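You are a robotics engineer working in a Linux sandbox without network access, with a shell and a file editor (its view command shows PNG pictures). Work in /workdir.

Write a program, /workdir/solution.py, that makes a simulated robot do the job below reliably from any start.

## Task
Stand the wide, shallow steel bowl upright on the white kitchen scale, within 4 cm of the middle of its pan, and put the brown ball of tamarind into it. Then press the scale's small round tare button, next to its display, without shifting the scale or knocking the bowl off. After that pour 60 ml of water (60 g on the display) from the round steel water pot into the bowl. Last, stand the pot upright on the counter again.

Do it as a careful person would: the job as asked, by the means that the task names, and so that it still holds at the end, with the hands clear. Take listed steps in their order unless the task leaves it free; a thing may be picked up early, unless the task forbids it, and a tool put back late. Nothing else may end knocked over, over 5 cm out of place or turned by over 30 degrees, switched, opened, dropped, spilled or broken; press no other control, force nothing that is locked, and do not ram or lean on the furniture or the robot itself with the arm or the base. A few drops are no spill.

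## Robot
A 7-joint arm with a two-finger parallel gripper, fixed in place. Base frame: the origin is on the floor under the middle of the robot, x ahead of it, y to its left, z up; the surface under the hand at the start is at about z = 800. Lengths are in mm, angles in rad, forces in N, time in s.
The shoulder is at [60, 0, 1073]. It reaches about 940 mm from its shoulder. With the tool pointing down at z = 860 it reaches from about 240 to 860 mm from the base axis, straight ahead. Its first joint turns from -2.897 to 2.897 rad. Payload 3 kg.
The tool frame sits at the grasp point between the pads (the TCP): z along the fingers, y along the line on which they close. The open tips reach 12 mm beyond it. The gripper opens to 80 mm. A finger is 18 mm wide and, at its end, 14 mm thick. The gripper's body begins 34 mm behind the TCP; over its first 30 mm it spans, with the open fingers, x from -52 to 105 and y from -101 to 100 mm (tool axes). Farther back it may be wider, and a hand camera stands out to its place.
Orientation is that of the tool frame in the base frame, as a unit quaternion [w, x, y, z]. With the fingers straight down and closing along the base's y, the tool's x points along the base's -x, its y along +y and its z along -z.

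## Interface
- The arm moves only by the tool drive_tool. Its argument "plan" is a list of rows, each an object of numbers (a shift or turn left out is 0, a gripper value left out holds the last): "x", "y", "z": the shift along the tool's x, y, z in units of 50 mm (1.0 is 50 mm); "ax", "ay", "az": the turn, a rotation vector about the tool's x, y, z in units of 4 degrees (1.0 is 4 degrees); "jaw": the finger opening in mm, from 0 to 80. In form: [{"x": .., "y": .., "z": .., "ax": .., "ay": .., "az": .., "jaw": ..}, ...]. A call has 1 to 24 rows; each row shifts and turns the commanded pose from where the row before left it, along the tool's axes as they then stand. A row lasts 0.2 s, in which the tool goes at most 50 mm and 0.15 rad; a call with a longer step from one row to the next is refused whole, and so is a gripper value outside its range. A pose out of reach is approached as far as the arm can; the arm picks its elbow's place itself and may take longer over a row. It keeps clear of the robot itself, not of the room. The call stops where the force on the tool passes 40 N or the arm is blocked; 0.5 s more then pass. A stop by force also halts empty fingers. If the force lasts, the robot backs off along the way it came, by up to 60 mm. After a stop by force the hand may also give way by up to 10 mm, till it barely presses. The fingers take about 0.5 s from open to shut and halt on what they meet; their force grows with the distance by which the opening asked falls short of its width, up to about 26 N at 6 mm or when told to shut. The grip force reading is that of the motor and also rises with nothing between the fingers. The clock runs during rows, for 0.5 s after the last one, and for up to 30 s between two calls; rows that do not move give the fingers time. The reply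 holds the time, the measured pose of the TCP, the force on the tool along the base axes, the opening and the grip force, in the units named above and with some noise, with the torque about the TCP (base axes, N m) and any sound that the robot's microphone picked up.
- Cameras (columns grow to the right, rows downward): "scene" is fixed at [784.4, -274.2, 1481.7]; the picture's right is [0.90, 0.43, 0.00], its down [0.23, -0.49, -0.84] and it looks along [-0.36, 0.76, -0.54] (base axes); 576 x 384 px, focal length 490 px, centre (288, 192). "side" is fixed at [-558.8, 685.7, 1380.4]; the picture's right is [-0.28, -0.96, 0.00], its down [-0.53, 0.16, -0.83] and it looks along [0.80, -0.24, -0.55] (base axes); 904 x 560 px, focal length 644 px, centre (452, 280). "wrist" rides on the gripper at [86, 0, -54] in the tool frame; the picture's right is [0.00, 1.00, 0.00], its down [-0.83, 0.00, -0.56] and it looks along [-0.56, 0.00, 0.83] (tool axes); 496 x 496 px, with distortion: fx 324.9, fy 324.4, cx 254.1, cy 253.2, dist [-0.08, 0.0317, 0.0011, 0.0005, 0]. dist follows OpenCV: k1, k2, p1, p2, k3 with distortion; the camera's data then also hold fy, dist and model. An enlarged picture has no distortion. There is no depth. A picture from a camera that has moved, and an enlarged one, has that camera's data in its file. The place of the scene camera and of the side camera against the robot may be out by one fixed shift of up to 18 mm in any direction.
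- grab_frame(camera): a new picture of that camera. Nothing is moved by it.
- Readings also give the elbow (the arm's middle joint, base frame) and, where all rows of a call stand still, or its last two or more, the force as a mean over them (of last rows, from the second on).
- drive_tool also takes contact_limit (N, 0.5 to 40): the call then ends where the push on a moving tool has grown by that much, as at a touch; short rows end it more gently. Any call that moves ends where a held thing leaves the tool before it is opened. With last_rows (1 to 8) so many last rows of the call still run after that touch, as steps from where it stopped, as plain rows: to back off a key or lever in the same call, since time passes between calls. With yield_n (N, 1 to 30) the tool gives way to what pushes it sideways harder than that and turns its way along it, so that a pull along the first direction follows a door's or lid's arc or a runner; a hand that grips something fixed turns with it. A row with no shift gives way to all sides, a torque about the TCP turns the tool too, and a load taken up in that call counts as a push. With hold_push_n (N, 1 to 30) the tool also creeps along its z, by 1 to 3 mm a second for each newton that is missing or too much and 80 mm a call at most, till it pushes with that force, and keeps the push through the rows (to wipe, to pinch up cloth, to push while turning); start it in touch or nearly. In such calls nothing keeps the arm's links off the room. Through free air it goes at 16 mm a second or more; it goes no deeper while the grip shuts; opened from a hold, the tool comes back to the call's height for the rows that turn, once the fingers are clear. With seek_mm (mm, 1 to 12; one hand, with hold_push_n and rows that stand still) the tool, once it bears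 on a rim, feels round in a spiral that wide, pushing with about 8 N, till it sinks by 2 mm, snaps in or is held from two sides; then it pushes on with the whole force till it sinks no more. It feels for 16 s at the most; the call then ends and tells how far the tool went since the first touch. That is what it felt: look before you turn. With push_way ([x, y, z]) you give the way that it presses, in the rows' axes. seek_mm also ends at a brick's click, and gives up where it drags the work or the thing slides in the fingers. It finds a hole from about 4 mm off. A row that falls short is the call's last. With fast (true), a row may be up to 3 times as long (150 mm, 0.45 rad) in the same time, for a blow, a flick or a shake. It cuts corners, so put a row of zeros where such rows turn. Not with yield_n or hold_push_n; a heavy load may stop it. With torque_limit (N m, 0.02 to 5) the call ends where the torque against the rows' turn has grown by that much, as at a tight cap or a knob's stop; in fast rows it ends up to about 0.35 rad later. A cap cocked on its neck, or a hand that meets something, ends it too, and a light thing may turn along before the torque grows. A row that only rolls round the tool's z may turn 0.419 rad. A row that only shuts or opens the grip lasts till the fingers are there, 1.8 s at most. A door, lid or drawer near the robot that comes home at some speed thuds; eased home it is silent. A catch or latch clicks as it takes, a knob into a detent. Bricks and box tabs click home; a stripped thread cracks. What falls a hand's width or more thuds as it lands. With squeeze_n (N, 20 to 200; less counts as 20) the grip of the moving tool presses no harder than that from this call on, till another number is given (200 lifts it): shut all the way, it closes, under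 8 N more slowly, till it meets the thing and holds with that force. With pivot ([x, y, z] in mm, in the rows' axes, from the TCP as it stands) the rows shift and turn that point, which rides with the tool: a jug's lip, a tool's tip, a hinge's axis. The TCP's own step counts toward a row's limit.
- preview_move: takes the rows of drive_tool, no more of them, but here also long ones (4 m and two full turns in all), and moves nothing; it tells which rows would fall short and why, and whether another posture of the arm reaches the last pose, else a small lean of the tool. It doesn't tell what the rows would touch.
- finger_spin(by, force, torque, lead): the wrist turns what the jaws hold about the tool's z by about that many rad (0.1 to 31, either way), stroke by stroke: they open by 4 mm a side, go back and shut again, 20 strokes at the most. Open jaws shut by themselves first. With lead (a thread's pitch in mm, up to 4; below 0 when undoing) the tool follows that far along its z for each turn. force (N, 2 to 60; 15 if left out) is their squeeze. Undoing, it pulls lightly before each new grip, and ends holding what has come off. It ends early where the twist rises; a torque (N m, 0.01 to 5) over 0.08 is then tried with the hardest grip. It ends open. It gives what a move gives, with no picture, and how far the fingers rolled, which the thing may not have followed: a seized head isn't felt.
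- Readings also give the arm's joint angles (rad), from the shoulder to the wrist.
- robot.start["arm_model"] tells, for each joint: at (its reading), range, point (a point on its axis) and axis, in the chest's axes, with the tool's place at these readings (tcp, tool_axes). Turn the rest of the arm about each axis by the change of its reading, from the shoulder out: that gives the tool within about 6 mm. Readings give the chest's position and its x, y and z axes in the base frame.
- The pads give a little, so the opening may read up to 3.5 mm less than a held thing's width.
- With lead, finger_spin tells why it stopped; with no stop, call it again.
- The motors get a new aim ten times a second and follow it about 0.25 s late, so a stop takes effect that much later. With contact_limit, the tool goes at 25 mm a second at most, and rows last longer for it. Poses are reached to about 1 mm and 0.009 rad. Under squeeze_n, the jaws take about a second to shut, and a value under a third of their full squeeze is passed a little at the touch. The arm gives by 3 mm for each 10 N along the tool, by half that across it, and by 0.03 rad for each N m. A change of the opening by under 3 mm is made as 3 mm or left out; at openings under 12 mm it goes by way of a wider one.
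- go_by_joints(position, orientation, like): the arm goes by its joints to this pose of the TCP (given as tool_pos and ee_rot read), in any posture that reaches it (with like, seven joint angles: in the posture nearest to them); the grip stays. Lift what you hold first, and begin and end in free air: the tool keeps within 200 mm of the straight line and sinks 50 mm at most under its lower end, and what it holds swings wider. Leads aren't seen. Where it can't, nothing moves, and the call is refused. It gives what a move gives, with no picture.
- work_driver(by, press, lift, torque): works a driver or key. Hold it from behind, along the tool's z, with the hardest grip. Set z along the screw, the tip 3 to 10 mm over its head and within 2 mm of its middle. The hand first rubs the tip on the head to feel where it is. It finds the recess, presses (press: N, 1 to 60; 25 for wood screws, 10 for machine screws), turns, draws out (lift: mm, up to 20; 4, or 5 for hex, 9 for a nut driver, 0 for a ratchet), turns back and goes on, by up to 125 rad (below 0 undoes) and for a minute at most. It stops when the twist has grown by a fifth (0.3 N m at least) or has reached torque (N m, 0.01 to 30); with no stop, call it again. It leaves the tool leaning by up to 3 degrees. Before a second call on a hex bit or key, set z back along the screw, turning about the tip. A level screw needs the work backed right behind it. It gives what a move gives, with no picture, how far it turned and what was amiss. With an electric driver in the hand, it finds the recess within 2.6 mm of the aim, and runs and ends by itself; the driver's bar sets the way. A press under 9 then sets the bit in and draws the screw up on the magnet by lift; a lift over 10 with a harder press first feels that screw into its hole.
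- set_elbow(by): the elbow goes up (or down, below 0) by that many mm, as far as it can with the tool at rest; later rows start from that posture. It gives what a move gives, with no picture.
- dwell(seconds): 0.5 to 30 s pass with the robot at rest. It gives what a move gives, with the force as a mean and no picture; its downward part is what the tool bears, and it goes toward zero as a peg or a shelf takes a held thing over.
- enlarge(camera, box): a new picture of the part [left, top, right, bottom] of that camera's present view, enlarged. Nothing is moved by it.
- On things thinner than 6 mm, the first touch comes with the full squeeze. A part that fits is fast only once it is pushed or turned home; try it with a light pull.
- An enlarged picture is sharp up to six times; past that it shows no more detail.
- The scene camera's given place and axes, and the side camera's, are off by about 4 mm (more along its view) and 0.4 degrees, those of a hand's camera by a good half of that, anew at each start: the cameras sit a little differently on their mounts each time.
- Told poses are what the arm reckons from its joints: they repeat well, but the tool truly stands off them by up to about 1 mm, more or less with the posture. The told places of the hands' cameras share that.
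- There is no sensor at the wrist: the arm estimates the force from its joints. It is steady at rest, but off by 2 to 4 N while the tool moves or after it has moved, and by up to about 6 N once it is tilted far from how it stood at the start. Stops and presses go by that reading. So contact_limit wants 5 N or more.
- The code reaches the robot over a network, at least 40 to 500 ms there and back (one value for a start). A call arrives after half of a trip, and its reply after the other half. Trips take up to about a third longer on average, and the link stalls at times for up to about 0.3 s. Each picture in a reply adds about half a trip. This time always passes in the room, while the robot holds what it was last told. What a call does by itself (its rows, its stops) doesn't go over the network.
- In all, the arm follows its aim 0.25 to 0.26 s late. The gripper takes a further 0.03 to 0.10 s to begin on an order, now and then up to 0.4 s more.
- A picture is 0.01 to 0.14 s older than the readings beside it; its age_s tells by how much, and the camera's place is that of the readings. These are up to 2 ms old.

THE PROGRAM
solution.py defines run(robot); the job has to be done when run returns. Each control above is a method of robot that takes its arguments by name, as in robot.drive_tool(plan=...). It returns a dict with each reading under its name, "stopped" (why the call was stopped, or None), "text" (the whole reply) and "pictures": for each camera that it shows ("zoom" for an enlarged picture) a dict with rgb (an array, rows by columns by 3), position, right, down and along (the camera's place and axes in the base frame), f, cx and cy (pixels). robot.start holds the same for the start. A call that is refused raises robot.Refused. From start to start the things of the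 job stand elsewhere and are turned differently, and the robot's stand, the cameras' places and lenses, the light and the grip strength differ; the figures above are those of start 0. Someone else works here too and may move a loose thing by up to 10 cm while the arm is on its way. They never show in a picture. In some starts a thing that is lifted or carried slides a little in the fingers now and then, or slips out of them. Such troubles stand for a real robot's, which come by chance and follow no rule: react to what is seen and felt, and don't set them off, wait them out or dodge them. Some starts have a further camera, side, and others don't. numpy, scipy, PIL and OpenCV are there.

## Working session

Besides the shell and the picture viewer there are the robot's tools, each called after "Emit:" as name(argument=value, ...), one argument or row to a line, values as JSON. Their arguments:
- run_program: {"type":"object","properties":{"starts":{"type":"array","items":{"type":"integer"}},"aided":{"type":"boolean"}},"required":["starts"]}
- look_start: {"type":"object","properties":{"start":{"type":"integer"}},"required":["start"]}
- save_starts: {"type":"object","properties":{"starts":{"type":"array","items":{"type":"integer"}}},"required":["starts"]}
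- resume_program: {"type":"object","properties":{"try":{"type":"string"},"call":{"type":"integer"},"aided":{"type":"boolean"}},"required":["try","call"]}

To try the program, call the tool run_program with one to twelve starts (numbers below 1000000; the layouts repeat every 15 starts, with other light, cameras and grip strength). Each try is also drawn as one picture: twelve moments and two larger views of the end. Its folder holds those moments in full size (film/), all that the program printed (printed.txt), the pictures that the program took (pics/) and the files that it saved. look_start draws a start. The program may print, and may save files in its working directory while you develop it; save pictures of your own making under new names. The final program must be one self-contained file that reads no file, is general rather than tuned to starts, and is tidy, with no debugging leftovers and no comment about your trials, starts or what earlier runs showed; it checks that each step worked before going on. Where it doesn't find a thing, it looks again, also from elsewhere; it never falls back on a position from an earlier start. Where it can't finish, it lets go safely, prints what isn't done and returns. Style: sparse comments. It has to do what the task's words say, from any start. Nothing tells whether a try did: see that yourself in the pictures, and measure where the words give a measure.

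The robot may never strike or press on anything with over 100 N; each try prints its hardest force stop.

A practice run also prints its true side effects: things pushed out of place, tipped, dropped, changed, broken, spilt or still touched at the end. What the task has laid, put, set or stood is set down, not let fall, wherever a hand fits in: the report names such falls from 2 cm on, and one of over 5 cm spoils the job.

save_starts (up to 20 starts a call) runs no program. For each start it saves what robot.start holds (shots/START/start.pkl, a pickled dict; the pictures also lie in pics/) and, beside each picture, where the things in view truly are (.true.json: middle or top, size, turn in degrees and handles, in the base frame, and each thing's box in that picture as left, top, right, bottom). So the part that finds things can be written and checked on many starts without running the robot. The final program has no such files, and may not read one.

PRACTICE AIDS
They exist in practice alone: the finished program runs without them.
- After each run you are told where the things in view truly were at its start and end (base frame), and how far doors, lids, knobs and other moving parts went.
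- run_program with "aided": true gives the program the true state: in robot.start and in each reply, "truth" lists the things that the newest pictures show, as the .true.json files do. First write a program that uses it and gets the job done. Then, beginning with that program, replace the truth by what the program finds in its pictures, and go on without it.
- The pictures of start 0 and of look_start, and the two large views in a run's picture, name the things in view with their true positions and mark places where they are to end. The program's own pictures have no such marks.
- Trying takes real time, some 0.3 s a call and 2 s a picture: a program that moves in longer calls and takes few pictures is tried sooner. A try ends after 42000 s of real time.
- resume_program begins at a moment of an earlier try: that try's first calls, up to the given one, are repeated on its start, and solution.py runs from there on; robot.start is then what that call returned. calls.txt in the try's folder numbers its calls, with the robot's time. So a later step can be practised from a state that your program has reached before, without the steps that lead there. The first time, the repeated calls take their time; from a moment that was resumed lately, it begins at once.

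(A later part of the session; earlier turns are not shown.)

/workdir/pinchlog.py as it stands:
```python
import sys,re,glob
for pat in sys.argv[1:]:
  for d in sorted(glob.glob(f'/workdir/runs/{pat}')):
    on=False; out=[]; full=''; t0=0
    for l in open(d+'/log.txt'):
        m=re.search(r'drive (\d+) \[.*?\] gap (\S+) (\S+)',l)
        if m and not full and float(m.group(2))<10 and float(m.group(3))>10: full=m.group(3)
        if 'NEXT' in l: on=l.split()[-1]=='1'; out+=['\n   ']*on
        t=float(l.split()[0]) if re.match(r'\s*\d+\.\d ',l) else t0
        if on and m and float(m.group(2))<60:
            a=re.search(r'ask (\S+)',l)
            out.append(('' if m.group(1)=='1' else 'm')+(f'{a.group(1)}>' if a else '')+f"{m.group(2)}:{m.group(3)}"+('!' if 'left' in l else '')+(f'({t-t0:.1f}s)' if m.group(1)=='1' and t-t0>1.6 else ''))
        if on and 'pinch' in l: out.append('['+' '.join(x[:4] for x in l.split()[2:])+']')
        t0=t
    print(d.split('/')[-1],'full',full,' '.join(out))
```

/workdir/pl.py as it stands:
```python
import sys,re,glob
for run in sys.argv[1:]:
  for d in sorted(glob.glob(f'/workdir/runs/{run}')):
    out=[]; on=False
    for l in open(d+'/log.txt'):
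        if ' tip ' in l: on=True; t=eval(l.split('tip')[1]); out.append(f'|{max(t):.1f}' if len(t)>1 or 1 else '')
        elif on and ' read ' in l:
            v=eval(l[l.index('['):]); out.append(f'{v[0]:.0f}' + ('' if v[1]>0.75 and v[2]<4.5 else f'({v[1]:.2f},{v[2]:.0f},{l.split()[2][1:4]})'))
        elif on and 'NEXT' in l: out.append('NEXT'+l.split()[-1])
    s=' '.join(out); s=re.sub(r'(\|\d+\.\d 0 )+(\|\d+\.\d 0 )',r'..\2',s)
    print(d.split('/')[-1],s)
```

```bash
cd /workdir; python3 pinchlog.py '025_*' | tr -d '\n' | sed 's/025_/\n/g; s/ [0-9.]*>[0-9.]*:0\.[012]\b//g'; echo; python3 pl.py '025_*'; grep -h "inhand tam" runs/025_*/log.txt | cut -c1-120; grep -h "click" runs/025_*/log.txt | cut -c1-100
```

```text
start104 full 23.4     46.0>45.9:0.4 41.5>38.5:16.0! 41.2>41.8:0.3(5.6s) 40.2>37.7:17.0! 40.9>40.7:0.5 39.9>40.0:1.2 38.9>38.9:7.8 [43.0 True] m36.6:17.5! m36.3:17.4 m36.3:17.3 m36.3:16.9 m43.3:0.1 m43.3:0.0
start105 full 34.7     40.7>41.0:3.0 39.7>40.9:3.1 38.7>40.3:5.0 [43.7 True] m40.3:5.3 m40.3:4.9 m40.3:5.4 m45.4:0.1 m45.4:0.2
start2 full 31.9     42.5>42.9:0.8 41.0>41.8:2.7 40.0>41.1:4.7 [44.0 True] m41.1:4.8 m41.1:5.3 m41.1:4.9 m45.1:0.1 m45.1:0.0
start6 full 35.4     42.3>42.5:2.0 41.3>41.2:1.0! 40.3>39.4:5.2 [45.3 True] m39.4:5.2 m39.4:4.9 m39.4:4.3 m39.4:4.5 m44.3:0.1 m44.3:0.1
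025_start104 |38.0 ..|57.5 0 |60.0 11 |64.0 38 38 38 44 45 45 |65.2 59 59 59 59 59 |0.0 59 59 59 59 59 NEXTNone
025_start105 |38.0 ..|60.0 0 |62.5 2 |65.0 27 |67.2 28 |69.3 43 43 50 50 50 50 50 |70.2 59 59 59 59 59 |0.0 59 59 59 59 59 NEXTNone
025_start2 |38.0 ..|65.0 0 |67.5 17 |70.8 32 39 39 39 39 39 |73.4 57 57 57 57 57 |72.1 61 61 61 61 61 |0.0 61 61 61 61 61 NEXTNone
025_start6 |38.0 ..|60.0 0 |62.5 4 |67.3 31 37 37 37 37 37 |70.2 59 59 59 59 59 |0.0 59 59 59 59 59 NEXTNone
  86.2 inhand tamarind [-5.6  0.6  4.6] {'centre': [406.0, 421.0, 913.0], 'yaw': 102.0, 'tilt': 22, 'foot_top_z': [886.0
  84.6 inhand tamarind [-6.3  0.2  3.4] {'centre': [364.0, 522.0, 914.0], 'yaw': 122.0, 'tilt': 22, 'foot_top_z': [887.0
  81.0 inhand tamarind [-1.5 -0.9  4.3] {'centre': [314.0, 527.0, 912.0], 'yaw': 133.0, 'tilt': 22, 'foot_top_z': [886.0
  85.2 inhand tamarind [ 0.  -0.6  4.3] {'centre': [590.0, 173.0, 912.0], 'yaw': 137.0, 'tilt': 26, 'foot_top_z': [883.0
 108.8   #84 drive 21 [324.8 328.5 833.1] gap 0.0 19.0 F [-1.3, -0.6, 3.9] q [ 0.7  0.2  0.1  2.7 -0
 111.4   #75 drive 20 [415.6 420.  832.7] gap 0.0 27.1 F [-0.2, 0.5, 7.0] q [ 0.6  0.4  0.2  2.3  0.
 106.8   #73 drive 20 [280.8 417.6 833.8] gap 0.0 23.2 F [0.6, 0.3, 2.8] q [ 1.   0.2  0.1  2.6  0.2
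 111.3   #80 drive 21 [502.7  93.5 832.8] gap 0.0 26.4 F [0.9, 1.4, 5.7] q [ 0.4  0.2 -0.1  2.6  0.8
```

```bash
cd /workdir; cat build.sh; wc -l src/*.py; cat src/a_head.py src/d_arm.py
```

```text
cd /workdir; cat src/[a-f]_*.py > final.py
case "$1" in
 final) cp final.py solution.py;;
 dry) (cat final.py; echo "DRY = True"; cat src/z_dev.py) > solution.py;;
 *) (cat final.py; echo "DRY = False"; cat src/z_dev.py) > solution.py;;
esac
python3 -c "import solution"
   48 src/a_head.py
   49 src/b_geom.py
  191 src/c_vis.py
  146 src/d_arm.py
   91 src/e_eyes.py
  550 src/f_job.py
   64 src/z_dev.py
 1139 total
"""Stand the bowl on the scale, put the tamarind in, tare, pour 60 g of water, put the pot back.

Lengths are in mm, in the base frame unless named otherwise.
"""
from itertools import product

import cv2
import numpy as np
from scipy.spatial.transform import Rotation

UP = np.array([0.0, 0.0, 1.0])
DEG = np.pi / 180
COUNTER = 800.0
SHOULDER = np.array([60.0, 0.0, 0.0])

SCALE_SIZE = (170.0, 220.0, 18.0)
PAN, DISPLAY, BUTTON = (0.0, 18.0), (0.0, -86.0), (55.0, -86.0)
BOWL_RIM, BOWL_WALL, BOWL_HEIGHT = 61.0, 54.0, 57.0
POT_RIM, POT_HEIGHT = 39.0, 107.0
POT_PROFILE = np.array([(29, 0), (49, 24), (53, 48), (44.5, 70), (29.5, 86), (POT_RIM, POT_HEIGHT)])
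WATER = 60
FLOW = 9.0  # grams that the pot gives for each further degree of tilt
GENTLE = 20  # N, the lowest limit on the squeeze that the gripper takes
STEPS = ("stand the bowl on the scale", "put the tamarind into the bowl", "tare the scale",
         "pour the water and stand the pot back")
RIMS = {"bowl": (BOWL_RIM - 1, BOWL_HEIGHT), "pot": (POT_RIM, POT_HEIGHT)}
BULK = {"bowl": (BOWL_RIM, BOWL_HEIGHT), "pot": (POT_PROFILE[:, 0].max(), POT_HEIGHT), "tamarind": (25.0, 30.0)}

CLEAR_HEIGHT = COUNTER + 150
HAND = np.array([(x, y, z) for x, wide in ((-52, 40), (-32, 101), (0, 101), (32, 101), (65, 40), (105, 40))
                 for y in np.linspace(-wide, wide, 9) for z in (-34, -64, -90)])
OPEN_FINGERS = np.array([(x, side * y, z) for x in (-9, 9) for side in (1, -1) for y, z in ((50, 12), (61, -20))])

# The display's figures, as bitmaps of 16 by 27 cells of 0.75 mm.
FONT = {
    "0": "03801ff03ff03ef87c7c783c783c783c783c783c783c783c783c783c783c783c3c783ff81ff00fe00100",
    "1": "000007c01fc03fc07bc073c003c003c003c003c003c003c003c003c003c003c003c07ffc7ffe7ffe0000",
    "2": "07c01ff03ff87efc783c783c003c007c007800f801f007e00fc01f803e003c007c007ffcfffcfffc0000",
    "3": "07c01ff03ff87efc783c783c003c007c00f807f007e007f8007c003c103ef83c783c7ffc3ff81ff00000",
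    "4": "007001f801f803f807f807f80e781e781c783c7878787078f078fffefffefffe00f80078007800780000",
    "5": "3ff87ffc7ffc7c007800780078007be07ff87ff87cfc703c003e003e003ef83c787c7ffc3ff81ff00100",
    "6": "03c00ff01ff83efc3c3c7800780078007ff07ff87ffc783c783c783c783c783c3c3c3ffc1ff80ff00000",
    "7": "00007ffc7ffc7ffc003c0078007800f001e001e003c003c0078007800f800f000f000f000f001f000000",
    "8": "07c01ff03ff87c7c783c783c783c787c3ff81ff01ff07c7c783c783cf83ef83e783c7c7c3ff81ff00180",
    "9": "07801fe03ff87ef8787c783cf83c783c783c787c7ffc3ffc1fbc003c003c103c78787ff83ff01fe00300",
    "g": "000000000000000000001f9e3fde7ffe783e783ef83ef81ef01ef01ef83e783e783e7efe3ffe1f9e001e003e783c7efc3ff81ff00000",
}


# Motion. A pose is a pair: the place of the TCP and the tool's axes as columns.

def line(start, end, step=40.0, turn=0.13):
    (p0, r0), (p1, r1) = start, end
    swivel = rotvec(r0.T @ r1)
    count = int(np.ceil(max(1, np.linalg.norm(p1 - p0) / step, np.linalg.norm(swivel) / turn)))
    return [(p0 + (p1 - p0) * t, r0 @ rot(swivel * t)) for t in np.arange(1, count + 1) / count]


def arc(start, end, laps=0, pace=1.0, ease=False):
    """Poses on the way round the shoulder; laps makes the tool turn the long way round."""
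    (p0, r0), (p1, r1) = start, end
    q = Rotation.from_matrix(r1 @ r0.T).as_quat()
    yaw = (2 * np.arctan2(q[2], q[3]) + np.pi) % (2 * np.pi) - np.pi + 2 * np.pi * laps
    swivel = rotvec(r0.T @ rot(-yaw * UP) @ r1)
    a, b = (np.array([bearing(p - SHOULDER), apart(p, SHOULDER), p[2]]) for p in (p0, p1))
    length = np.linalg.norm((b - a) * [max(a[1], b[1]), 1, 1])
    rows = max(length / 40, (abs(yaw) + np.linalg.norm(swivel)) / 0.13) / pace
    count = int(np.ceil(max(1, rows * (np.pi / 2 if ease else 1))))
    times = np.arange(1, count + 1) / count
    poses = []
    for t in (1 - np.cos(np.pi * times)) / 2 if ease else times:
        angle, radius, z = a + (b - a) * t
        poses.append((SHOULDER + heading(angle) * radius + UP * z, rot(yaw * t * UP) @ r0 @ rot(swivel * t)))
    return poses


def raised(pose, by):
    return pose[0] + UP * by, pose[1]


def drawn_back(pose, by):
    return pose[0] - pose[1][:, 2] * by, pose[1]


class Chain:
    """The arm's joints, for trying a move out before it is made."""

    def __init__(self, start):
        model = start["arm_model"]
        origin, axes = np.array(start["chest position"]), np.array(start["chest axes"]).T
        self.zero, self.limits = np.array(model["at"]), np.array(model["range"])
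        self.points = np.array(model["point"]) @ axes.T + origin
        self.axes = [unit(axes @ axis) for axis in model["axis"]]
        self.tool = axes @ model["tcp"] + origin, axes @ np.array(model["tool_axes"]).T

    def solve(self, joints, pose):
        for _ in range(30):
            turn, shift, points, axes = np.eye(3), np.zeros(3), [], []
            for axis, point, angle in zip(self.axes, self.points, joints - self.zero):
                points.append(turn @ point + shift)
                axes.append(turn @ axis)
                turn = turn @ rot(axis * angle)
                shift = points[-1] - turn @ point
            tcp = turn @ self.tool[0] + shift
            error = np.r_[(pose[0] - tcp) / 300, cv2.Rodrigues(pose[1] @ (turn @ self.tool[1]).T)[0].ravel()]
            if np.linalg.norm(error) < 2e-3:
                return joints
            jacobian = np.vstack([np.cross(axes, tcp - np.array(points)).T / 300, np.transpose(axes)])
            change = jacobian.T @ np.linalg.solve(jacobian @ jacobian.T + 1e-3 * np.eye(6), error)
            joints = np.clip(joints + change * min(1, 0.4 / np.abs(change).max()), *self.limits.T)
        return None

    def follow(self, joints, poses):
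        """The least slack (rad) to a joint's limit or to a stretched elbow, and the last posture."""
        slack = np.inf
        for pose in poses:
            joints = self.solve(joints, pose)
            if joints is None:
                return -1.0, None
            slack = min(slack, *(joints - self.limits[:, 0]), *(self.limits[:, 1] - joints), joints[3] - 0.47)
        return slack, joints


class Arm:
    def __init__(self, robot):
        self.robot, self.chain = robot, Chain(robot.start)
        self.note(robot.start)

    def note(self, reply):
        self.pose = np.array(reply["tool_pos"], float), Rotation.from_quat(np.roll(reply["ee_rot"], -1)).as_matrix()
        self.joints = np.array(reply["joint angles"])
        self.gap, self.squeeze, self.stopped = reply["finger_gap"], reply["finger_force"], reply["stopped"]

    def drive(self, poses, origin=None, jaw=None, **options):
        """Runs through the poses, one to a row. False if something stopped the arm."""
        for first in range(0, len(poses), 24):
            p, r = self.pose if origin is None else ([origin] + poses)[first]
            rows = []
            for p1, r1 in poses[first:first + 24]:
                steps = np.r_[r.T @ (p1 - p) / 50, rotvec(r.T @ r1) / (4 * DEG)]
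                rows.append(dict(zip(("x", "y", "z", "ax", "ay", "az"), steps.tolist())))
                p, r = p1, r1
            if jaw is not None:
                rows[0]["jaw"] = float(jaw)
            self.note(self.robot.drive_tool(plan=rows, **options))
            if self.stopped:
                return False
        return True

    def move(self, pose, step=30.0, **options):
        return self.drive(line(self.pose, pose, step), **options)

    def rise(self, z, step=30.0):
        return self.pose[0][2] > z - 3 or self.move((at_height(self.pose[0], z), self.pose[1]), step)

    def grip(self, opening, limit=200):
        self.note(self.robot.drive_tool(plan=[{"jaw": float(np.clip(opening, 0, 80))}], squeeze_n=limit))

    def is_at(self, pose):
        return (np.linalg.norm(self.pose[0] - pose[0]) < 8
                and np.linalg.norm(rotvec(self.pose[1].T @ pose[1])) < 0.06)

    def route(self, poses):
        """The slack on the best way through the poses, and the laps on the way to the first of them."""
        best = -1.0, 0
        for laps in (0, 1, -1):
            path = arc(self.pose, poses[0], laps, pace=2.5)
            for start, end in zip(poses, poses[1:]):
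                path += arc(start, end, pace=2.5)
            best = max(best, (self.chain.follow(self.joints, path)[0], laps), key=lambda way: way[0])
            if best[0] > 0.1:
                break
        return best

    def travel(self, pose, jaw=None):
        """Takes the empty hand to a pose, by a way above the things on the counter."""
        if apart(self.pose[0], pose[0]) > 30:
            self.rise(CLEAR_HEIGHT)
        above = raised(pose, max(0, min(CLEAR_HEIGHT, self.pose[0][2]) - pose[0][2]))
        slack, laps = self.route([above])
        if slack > 0:
            path = arc(self.pose, above, laps)
            if above[0][2] > pose[0][2] + 1:
                path += line(above, pose)
            if not self.drive(path, jaw=jaw):
                raise Failed(f"the arm was stopped on its way ({self.stopped})")
        if not self.is_at(pose):
            self.rise(CLEAR_HEIGHT + 100)
            above = raised(pose, max(0, CLEAR_HEIGHT + 100 - pose[0][2]))
            orientation = np.roll(Rotation.from_matrix(pose[1]).as_quat(), 1)
            self.note(self.robot.go_by_joints(position=above[0].tolist(), orientation=orientation.tolist()))
            if not (self.move(pose, jaw=jaw) and self.is_at(pose)):
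                raise Failed("the arm does not get where it has to")
```

```bash
cd /workdir; cat src/f_job.py
```

```text
# Grasps

def bowl_grasp(foot, out, hand):
    """A pinch on the wall, on the side that out points to."""
    return foot + out * BOWL_WALL + UP * (BOWL_HEIGHT - 11), tool_axes(leaning(-out, 8 * DEG), out * hand)


def pot_grasp(foot, spout, hand):
    """A pinch along the flared rim, across from the side that is to pour."""
    return foot - spout * 33 + UP * (POT_HEIGHT - 8.2), tool_axes(leaning(spout, 22 * DEG), spout * hand)


def pouring(bowl, spout, hand, tilt, clear=10.0, inset=20.0):
    """The pose that tilts the pot with its lip over the bowl, as low as the bowl's rim allows."""
    tip, lip = rot(np.cross(UP, spout) * tilt * DEG), spout * POT_RIM + UP * POT_HEIGHT
    z, angle = np.meshgrid(np.linspace(0, POT_HEIGHT, 108), np.linspace(0, 2 * np.pi, 72))
    radius = np.interp(z, POT_PROFILE[:, 1], POT_PROFILE[:, 0])
    wall = np.stack([radius * np.cos(angle), radius * np.sin(angle), z], -1).reshape(-1, 3)
    wall = (wall - lip) @ tip.T - spout * inset
    beside = np.maximum(0, np.abs(np.hypot(wall[:, 0], wall[:, 1]) - (BOWL_RIM - 4)) - 4)
    near = beside < clear
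    height = BOWL_HEIGHT + (np.sqrt(clear ** 2 - beside[near] ** 2) - wall[near, 2]).max()
    p, r = pot_grasp(-lip, spout, hand)
    return bowl - spout * inset + UP * height + tip @ p, tip @ r


def turn_between(a, b):
    return np.linalg.norm(rotvec(a[1].T @ b[1]))


def swung(vector, start, end):
    """A direction carried round the shoulder from one place to another."""
    return rot(UP * (bearing(end - SHOULDER) - bearing(start - SHOULDER))) @ vector


class Job:
    def __init__(self, robot):
        self.robot = robot
        self.arm = Arm(robot)
        self.eyes = Eyes(robot, self.arm)
        self.where, self.leads = {}, {}
        self.yaw = self.outline = self.held = self.home = self.tipping = self.bowl_grams = self.top = None
        self.step, self.tilt, self.pressed = 0, 0.0, False
        self.tries = [0] * len(STEPS)

    # Finding things

    def on_scale(self, spot):
        return self.where["scale"] + UP * SCALE_SIZE[2] + rot(UP * self.yaw) @ [*spot, 0]

    def off_scale(self, points):
        """Level distance from the scale's edge, negative above it."""
        local = (points - self.where["scale"]) @ rot(UP * self.yaw)
        return (np.abs(local[..., :2]) - np.divide(SCALE_SIZE[:2], 2)).max(-1)

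    def floor_at(self, place):
        return COUNTER + SCALE_SIZE[2] * (self.off_scale(place) < 0)

    def survey(self, around, angles):
        """Pictures from high up, at some bearings either side of a place."""
        middle = bearing(around - SHOULDER)
        bearings = np.clip(middle + np.array(angles) * DEG, -125 * DEG, 125 * DEG)
        pics = []
        for angle in bearings if bearing(self.arm.pose[0] - SHOULDER) < middle else bearings[::-1]:
            out = heading(angle)
            self.arm.travel((SHOULDER + out * 440 + UP * (COUNTER + 380), tool_axes(-UP, np.cross(UP, out))), 80)
            pics.append(self.eyes.grab())
        return pics + [self.eyes.grab(camera) for camera in self.eyes.fixed]

    def look_round(self):
        pics = list(self.eyes.first.values())
        around = (likely_places("scale", pics) + [self.arm.pose[0]])[0]
        pics += self.survey(around, (-35, 0, 30))
        for name in ("scale", *BULK):
            self.leads[name] = likely_places(name, pics)
            if self.leads[name]:
                self.where[name] = self.leads[name].pop(0)

    def guesses(self, name):
        """Places to look for a thing: where it was, then what new views suggest."""
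        around = self.where.get(name, self.where.get("scale", self.arm.pose[0]))
        if name in self.where:
            yield around
        for angles in ((0,), (-20, 20), (-70, -35, 0, 35, 70)):
            yield from likely_places(name, self.survey(around, angles), 2)
        yield from self.leads[name]
        raise Failed(f"the {name} was not found")

    def spot(self, name, pic, guess, slack, least=0.45):
        """Updates where a thing stands, if the picture shows it within slack of the guess."""
        foot = None
        if name == "scale":
            yaws = np.arange(0, 360, 6) * DEG
            score, top, yaw = fit_scale(pic, at_height(guess, COUNTER + SCALE_SIZE[2]), slack, yaws)
            if score > least:
                foot, self.yaw = at_height(top, COUNTER), yaw
        elif name == "tamarind":
            for floor in (COUNTER, COUNTER + SCALE_SIZE[2]):
                for _, middle, outline in find_lumps(pic, at_height(guess, floor + 15), slack + 60, 1.0):
                    if foot is None and apart(middle, guess) < slack and floor == self.floor_at(middle):
                        foot, self.outline = at_height(middle, floor), outline
        else:
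            radius, height = RIMS[name]
            for floor in (COUNTER, COUNTER + SCALE_SIZE[2]):
                score, rim = fit_rim(pic, at_height(guess, floor + height), radius, slack)
                if score > least and floor == self.floor_at(rim):
                    foot, least = rim - UP * height, score
        if foot is not None:
            self.where[name] = foot
        return foot is not None

    def still_there(self, name):
        """Whether a thing, which the hand may partly hide, stands where it was seen."""
        place = self.where[name]
        seen = self.spot(name, self.eyes.grab(), place, 25, 0.2) and apart(self.where[name], place) < 8
        self.where[name] = place
        return seen

    def inspect(self):
        """Looks at the scale from above its display."""
        for guess in self.guesses("scale"):
            for _ in range(3):
                ahead = unit(flat(guess - SHOULDER)) if self.yaw is None else heading(self.yaw + np.pi / 2)
                pose = at_height(guess - ahead * 60, COUNTER + 230), tool_axes(-UP, np.cross(UP, ahead))
                self.arm.travel(pose, 80)
                pic = self.eyes.grab()
                if not self.spot("scale", pic, guess, 130):
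                    break
                if apart(self.where["scale"], guess) < 25 and ahead @ heading(self.yaw + np.pi / 2) > 0.9:
                    self.eyes.calibrate(self.on_scale((0, 0)), self.yaw)
                    return pic
                guess = self.where["scale"]

    def weigh(self, sure=0.75):
        """The display's reading. Where glare hides it, the wrist camera is moved for another view."""
        for shift in (0, 30, -60, 80, 0):
            if shift and self.held:
                self.tip((max(self.tilt - 13, 0), 6))
            elif shift:
                self.arm.move((self.arm.pose[0] + heading(self.yaw) * shift, self.arm.pose[1]))
            grams = self.eyes.grams(self.on_scale(DISPLAY), self.yaw, sure)
            if grams is not None:
                return grams
        raise Failed("the display cannot be read")

    def water(self):
        """Grams of water in the bowl. While the water is astir, the display wavers and reads low."""
        readings = []
        for _ in range(10):
            self.robot.dwell(seconds=0.5)
            grams = self.weigh()
            readings = [earlier for earlier in readings if abs(earlier - grams) < 4] + [grams]
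            if len(readings) >= (3 if np.ptp(readings) else 5):
                break
        return np.mean(readings) + (3.5 if np.ptp(readings) else 0)

    # Handling things

    def clearance(self, pose, points=HAND):
        points = pose[0] + points @ pose[1].T
        gaps = [points[:, 2] - COUNTER, np.maximum(self.off_scale(points), points[:, 2] - COUNTER - SCALE_SIZE[2])]
        for name in RIMS:
            if name in self.where:
                x, y, z = (points - self.where[name]).T
                gaps.append(np.maximum(np.hypot(x, y) - BULK[name][0], z - BULK[name][1]))
        return np.min(gaps)

    def choose(self, options, what):
        """Of (cost, poses, ...) options, the cheapest that the arm can go through with the hand clear."""
        best, best_merit = None, 0
        for option in sorted(options, key=lambda option: option[0]):
            merit = min(self.clearance(pose) for pose in option[1]) / 8
            if merit > best_merit:
                merit = min(merit, self.arm.route(option[1])[0] / 0.15)
            if merit >= 1:
                return option[1:]
            if merit > best_merit:
                best, best_merit = option[1:], merit
        if best is None:
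            raise Failed(f"the hand cannot get at the {what}")
        return best

    def close_in(self, name, planner, opening):
        """Brings the open hand to the planner's grasp, watching the thing on the way. None if it met something."""
        for guess in self.guesses(name):
            self.where[name] = guess
            for _ in range(4):
                self.arm.travel(planner()[0][0], opening)
                if not self.spot(name, self.eyes.grab(), self.where[name], 130):
                    break
                plan = planner()
                hover, near, grasp = plan[0][:3]
                if apart(hover[0], self.arm.pose[0]) > 20 or turn_between(hover, self.arm.pose) > 0.3:
                    continue
                if not self.arm.move(near):
                    return None
                if self.still_there(name):
                    return plan if self.arm.move(grasp, 10, contact_limit=12) else None

    def holds(self):
        kept = self.arm.squeeze > 0.6 if self.held == "tamarind" else 1.2 < self.arm.gap < 10
        if not kept:
            self.where[self.held] = at_height(self.arm.pose[0], COUNTER)
            self.held = None
        return kept

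    def carry(self, pose, pace=0.6):
        """Takes the held thing to a pose. False if it has left the fingers."""
        for _ in range(3):
            arrived = self.arm.drive(arc(self.arm.pose, pose, pace=pace, ease=True))
            if not self.holds():
                return False
            if arrived and self.arm.is_at(pose):
                return True
        raise Failed(f"the {self.held} cannot be carried on ({self.arm.stopped})")

    def headroom(self, start, end, name):
        """How high above the counter a thing has to be carried from one place to another."""
        room = 48.0
        for p, _ in arc((start, np.eye(3)), (end, np.eye(3)), pace=0.5):
            for other in RIMS:
                foot = self.where.get(other)
                if other != name and foot is not None and apart(p, foot) < BULK[name][0] + BULK[other][0] + 25:
                    room = max(room, foot[2] + BULK[other][1] + 15 - COUNTER)
        return room

    def set_down(self, pose):
        """Lowers the held thing till it stands, at about the pose, and lets go."""
        self.arm.move(raised(pose, 14), 8, contact_limit=8)
        heights = []
        for _ in range(3):
            if not self.holds():
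                break
            self.arm.move(raised(pose, -26), 2, contact_limit=6)
            heights.append(self.arm.pose[0][2])
            if heights[-1] < pose[0][2] + 4 or np.ptp(heights[-2:]) < 1.5 < len(heights):
                break
        self.let_go()

    def let_go(self):
        self.arm.grip(max(self.arm.gap + 8, 28))
        self.held = None
        self.arm.move(drawn_back(self.arm.pose, 50), 12)

    def put_back(self):
        """Stands what the hand holds where it was taken."""
        if self.held and self.tilt > 0:
            self.tip((0, int(self.tilt / 3) + 1))
        if self.held:
            level = max(self.arm.pose[0][2] + 12 * bool(self.tipping), self.home[0][2] + 60)
            if all(self.carry((at_height(p, level), r), 0.4) for p, r in (self.arm.pose, self.home)):
                self.set_down(self.home)
        self.tipping, self.tilt = None, 0.0

    def stay(self, *names):
        """Checks, past the hand, that the scale or the bowl is where it was, and else notes its new place."""
        pics = [self.eyes.grab(camera) for camera in ["wrist", *self.eyes.shifts]]
        for name in names:
            if name == "scale":
                top, yaws = self.on_scale((0, 0)), self.yaw + np.arange(-40, 41, 4) * DEG
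                fits = [scale_maps(pic, top, 290, 4.0, yaws) for pic in pics]
            else:
                top, yaws = self.where[name] + UP * RIMS[name][1], [self.yaw]
                fits = [rim_map(pic, top, 200, 2.0, RIMS[name][0]) for pic in pics]
            places = fits[0][1]
            distance = np.linalg.norm(places - top, axis=2)
            total = sum(np.maximum(maps, 0) ** 2 for maps, _ in fits).reshape(-1, *distance.shape) * (distance < 130)
            best = total.max((1, 2)).argmax()
            score, centre = peak(total[best], places)
            if score > max(0.4, 1.8 * total[len(yaws) // 2][distance < 10].max()):
                self.where[name], self.yaw = at_height(centre, self.where[name][2]), yaws[best]
                return False
        return True

    # The steps

    def plan_bowl(self):
        foot, pan = self.where["bowl"], self.on_scale(PAN)
        options = []
        for angle in np.arange(0, 360, 20) * DEG:
            for hand in (1, -1):
                out = heading(angle)
                grasp, place = bowl_grasp(foot, out, hand), bowl_grasp(pan, swung(out, foot, pan), hand)
                cost = turn_between(grasp, self.arm.pose) + grasp[1][:, 0] @ unit(flat(foot - SHOULDER))
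                options.append((cost, [raised(grasp, 130), raised(grasp, 40), grasp, place]))
        return self.choose(options, "bowl")

    def move_bowl(self):
        plan = self.close_in("bowl", self.plan_bowl, 40)
        if plan is None:
            return
        grasp, place = plan[0][2:]
        foot, pan = self.where["bowl"], self.on_scale(PAN)
        self.arm.grip(0)
        self.held, self.home = "bowl", grasp
        level = COUNTER + self.headroom(foot, pan, "bowl")
        if not (self.holds() and self.carry(raised(grasp, level - foot[2]))):
            return self.let_go()
        for _ in range(3):
            place, pan = (place[0] + self.on_scale(PAN) - pan, place[1]), self.on_scale(PAN)
            if not self.carry(raised(place, level - pan[2])):
                return self.let_go()
            if self.stay("scale"):
                break
        self.where["bowl"] = pan
        self.set_down(place)

    def plan_tamarind(self):
        foot, bowl = self.where["tamarind"], self.where["bowl"]
        options = []
        for angle in np.arange(0, 360, 15) * DEG:
            across = heading(angle)
            span = np.array([-22, 22]) if self.outline is None else self.outline @ across
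            middle = foot + across * (span.max() + span.min()) / 2
            drop = bowl + UP * 34, tool_axes(-UP, swung(across, foot, bowl))
            for lean in (0, 12, 22, 32):
                axes = tool_axes(leaning(np.cross(UP, across), lean * DEG), across)
                height = 4.5 + 12 * np.cos(lean * DEG) + 9 * np.sin(lean * DEG)
                grasp = middle + UP * 12.5 + axes[:, 2] * (height - 12.5) / axes[2, 2], axes
                if self.clearance(grasp, OPEN_FINGERS) > 1:
                    cost = np.ptp(span) + lean / 4 + turn_between(grasp, self.arm.pose)
                    poses = [drawn_back(grasp, 140), drawn_back(grasp, 50), grasp, raised(grasp, 95),
                             raised(drop, 65), drop]
                    options.append((cost, poses, np.ptp(span)))
        return self.choose(options, "tamarind")

    def pinch(self, width):
        """Closes by small steps to a light grip. False if the fingers meet nothing."""
        opening, enough = width + 6, 3.5
        for _ in range(16):
            # the jaws make no step under 3 mm, so each goes by way of a wider opening
            self.arm.grip(opening + 5.5, GENTLE)
            self.arm.grip(opening, GENTLE)
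            squeeze = self.arm.squeeze
            if self.arm.stopped or squeeze > 10:
                # the jaws have bitten in, and must not do so again
                enough = 1.3
            if enough < squeeze <= 10:
                return True
            opening += 0.7 if squeeze > 10 else -1.0 if squeeze > 0.8 or enough < 2 else -1.5
        return False

    def move_tamarind(self):
        plan = self.close_in("tamarind", self.plan_tamarind, 70)
        if plan is None:
            return
        if not self.pinch(plan[1]):
            return self.let_go()
        _, _, self.home, lifted, above, drop = plan[0]
        self.held, free, bowl = "tamarind", self.arm.gap + 4.5, self.where["bowl"]
        if not self.carry(lifted):
            return self.let_go()
        for _ in range(3):
            if not self.carry((above[0] + flat(self.where["bowl"] - bowl), above[1])):
                return self.let_go()
            if self.stay("bowl"):
                break
        # the fingers thicken upward, so a wide grip has to stay higher to open inside the bowl
        low = self.where["bowl"] + UP * (29 if free < 50.5 else 38)
        self.arm.move((low, drop[1]), 10, contact_limit=8)
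        self.arm.grip(free)
        self.held = None
        self.arm.rise(low[2] + 70, 12)

    def shows_tamarind(self, pic):
        view = blur(top_view(pic, self.where["bowl"] + UP * 22, 40, 1.0)[0], 1.5)
        grey, red = view.mean(2), redness(view)
        dark = grey < 0.6 * np.percentile(grey, 85)
        return (dark & (red > np.median(red[~dark]) + 0.03)).sum() > 150

    def plan_tare(self):
        button = self.on_scale(BUTTON) + UP * 3
        away = unit(flat(button - self.where["bowl"]))
        options = []
        for turn, lean, roll in product(range(-60, 61, 10), (13, 6, 22), (0, 10, -10)):
            out = rot(UP * turn * DEG) @ away
            axes = tool_axes(leaning(-out, lean * DEG), np.cross(out, UP)) @ rot([roll * DEG, 0, 0])
            # the lowest edge or corner of the shut fingertips presses
            tip = np.r_[np.clip(-8 * axes[2, :2], -1, 1) * (6, 11), 12]
            touch = button - axes @ tip, axes
            cost = abs(turn) / 15 + abs(lean - 13) / 8 + abs(roll) / 3
            options.append((cost, [raised(touch, 110), raised(touch, 7), touch]))
        return self.choose(options, "tare button")[0]

    def press_tare(self):
        hover, near, touch = self.plan_tare()
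        self.arm.travel(hover, 0)
        if self.stay("scale") and self.arm.move(raised(near, 15), 15, contact_limit=12):
            firmer = self.tries[self.step] - 1
            self.arm.move(near, 4, contact_limit=7)
            self.arm.move(raised(touch, -5 - 2 * firmer), 0.6, contact_limit=7 + 5 * firmer)
            self.pressed = True
        self.arm.move(hover, 20)

    def plan_pot(self):
        foot, bowl = self.where["pot"], self.where["bowl"]
        # the hand leans toward the robot and the scale, where the counter is known to be free
        outward = unit(unit(flat(foot - SHOULDER)) + unit(flat(foot - bowl)))
        options = []
        for hand in (1, -1):
            for aside in (30, 40):
                # from this side the wrist camera sees the display past the pot
                spout = heading(self.yaw + (90 + hand * aside) * DEG)
                pour = [pouring(bowl, spout, hand, tilt) for tilt in (0, 45, 80)]
                for angle in np.arange(0, 360, 15) * DEG:
                    grasp = pot_grasp(foot, heading(angle), hand)
                    turn = turn_between(grasp, pour[0])
                    cost = turn / 2 + turn_between(grasp, self.arm.pose) / 10 - heading(angle) @ outward + aside / 10
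                    poses = [drawn_back(grasp, 110), drawn_back(grasp, 40), grasp, raised(grasp, 90), *pour]
                    if turn < 2.6:
                        options.append((cost, poses, angle, hand, spout))
        return self.choose(options, "pot")

    def take_pot(self):
        plan = self.close_in("pot", self.plan_pot, 30)
        if plan is None:
            return None
        (_, _, self.home, *_), angle, hand, spout = plan
        self.arm.grip(0)
        # a grip that stays wider than the wall is thick sits askew, so try beside it
        offset = np.interp(self.arm.gap, (3, 5.1, 5.8), (0, 10, 20)) * DEG
        for turn in (offset, -offset):
            if self.arm.gap > 4.3:
                self.home = pot_grasp(self.where["pot"], heading(angle + turn), hand)
                self.arm.grip(24)
                self.arm.move(self.home, 4)
                self.arm.grip(0)
        self.held = "pot"
        return spout, hand

    def add_water(self):
        taken = self.take_pot()
        if taken is None:
            return
        bowl = self.where["bowl"]
        start = pouring(bowl, *taken, 0)
        lifted = raised(self.home, bowl[2] + BOWL_HEIGHT + 22 - self.where["pot"][2])
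        if not (self.holds() and self.carry(lifted, 0.4) and self.carry(raised(start, 12), 0.4)):
            return self.let_go()
        if self.stay("scale", "bowl") and self.carry(start, 0.4):
            self.tipping = lambda tilt: pouring(bowl, *taken, tilt, 7 + 3 * self.tries[self.step])
            self.pour()
        self.put_back()
        self.check_pot()

    def tip(self, *legs):
        """Tilts the pot through legs of (degrees, rows)."""
        origin, tilts = self.tipping(self.tilt), []
        for end, rows in legs:
            if end > 88:
                raise Failed("the pot gives no more water")
            tilts += list(np.linspace(tilts[-1] if tilts else self.tilt, end, rows + 1)[1:])
        self.tilt = tilts[-1]
        if not self.arm.drive([self.tipping(tilt) for tilt in tilts], origin) or not self.holds():
            raise Failed(f"the pour was cut short ({self.arm.stopped})")

    def tip_further(self, by, rows, hold=0):
        """Tilts past the steepest tilt so far; after a hold there, back till the water stops."""
        ready = self.top - 7
        if self.tilt < ready - 1:
            self.tip((ready - 1, int((ready - self.tilt) / 3) + 1), (ready, 3))
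        self.top += by
        rise = self.top, rows + 3 * (not hold and self.tilt < self.top - by - 1)
        self.tip(*([rise, (self.top, hold), (self.top - 7, rows)] if hold else [rise]))

    def pour(self):
        if self.top is None:
            # a shallow layer splashes out of the bowl, so the first two thirds go in at one go
            self.top, grams = 45, 0
            while grams < 30:
                if grams < 3:
                    self.tip_further(2.5, 3)
                else:
                    self.tip_further((47 - grams) / FLOW, 6, 8)
                grams = self.weigh(0.55)
            if self.tilt == self.top:
                self.tip((self.top - 7, 6))
        else:
            self.top -= 4
            self.tip_further(0, 5, 5)
        self.robot.dwell(seconds=1)
        grams, dose = self.water(), 5
        while grams < WATER - 2:
            missing = WATER - grams
            # a dose gives about half of what stands above the lip, so part of the last one is still to come
            self.tip_further((2 * max(0.7 * missing, min(missing, 5)) - 1.2 * dose) / FLOW, 5, 5)
            self.robot.dwell(seconds=1)
            before, grams = grams, self.water()
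            dose = np.clip(grams - before, 0, 15)

    def check_pot(self):
        """Makes sure that the pot stands upright."""
        self.arm.move(drawn_back(self.arm.pose, 60))
        if self.spot("pot", self.eyes.grab(), self.where["pot"], 130):
            return
        for guess in self.guesses("pot"):
            self.where["pot"] = guess
            self.arm.travel(self.plan_pot()[0][0], 30)
            if self.spot("pot", self.eyes.grab(), guess, 130):
                return

    def next_step(self):
        """Looks at the scale and gives the first step that is still to do."""
        pic = self.inspect()
        pan = self.on_scale(PAN)
        if "pot" in self.where:
            self.spot("pot", pic, self.where["pot"], 110, 0.55)
        if not (self.spot("bowl", pic, pan, 130) and apart(self.where["bowl"], pan) < 25):
            return 0
        if self.top is not None:
            grams = self.water()
            if grams > WATER + 6:
                print(f"Not as asked: the bowl holds about {grams:.0f} g of water.")
            return 3 if grams < WATER - 4 else None
        grams = self.weigh()
        if self.bowl_grams is None:
            self.bowl_grams = grams
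        if not (self.pressed or grams > self.bowl_grams + 15 and self.shows_tamarind(pic)):
            return 1
        return 3 if self.pressed and grams <= 1 else 2

    def do(self):
        self.look_round()
        actions = self.move_bowl, self.move_tamarind, self.press_tare, self.add_water
        while (step := self.next_step()) is not None:
            self.step = step
            self.tries[step] += 1
            if self.tries[step] > 5:
                raise Failed("five tries did not do it")
            actions[step]()

    def give_up(self):
        """Puts down what the hand holds and lifts the hand clear."""
        try:
            self.put_back()
        except (Failed, self.robot.Refused):
            if self.held:
                self.arm.move((at_height(self.arm.pose[0], self.home[0][2] - 5), self.home[1]), 5, contact_limit=8)
                self.let_go()
        self.arm.rise(CLEAR_HEIGHT + 50)


def run(robot):
    job = Job(robot)
    try:
        job.do()
    except (Failed, robot.Refused) as trouble:
        job.give_up()
        print(f"Not done: {'; '.join(STEPS[job.step:])}. Reason: {trouble}.")
```

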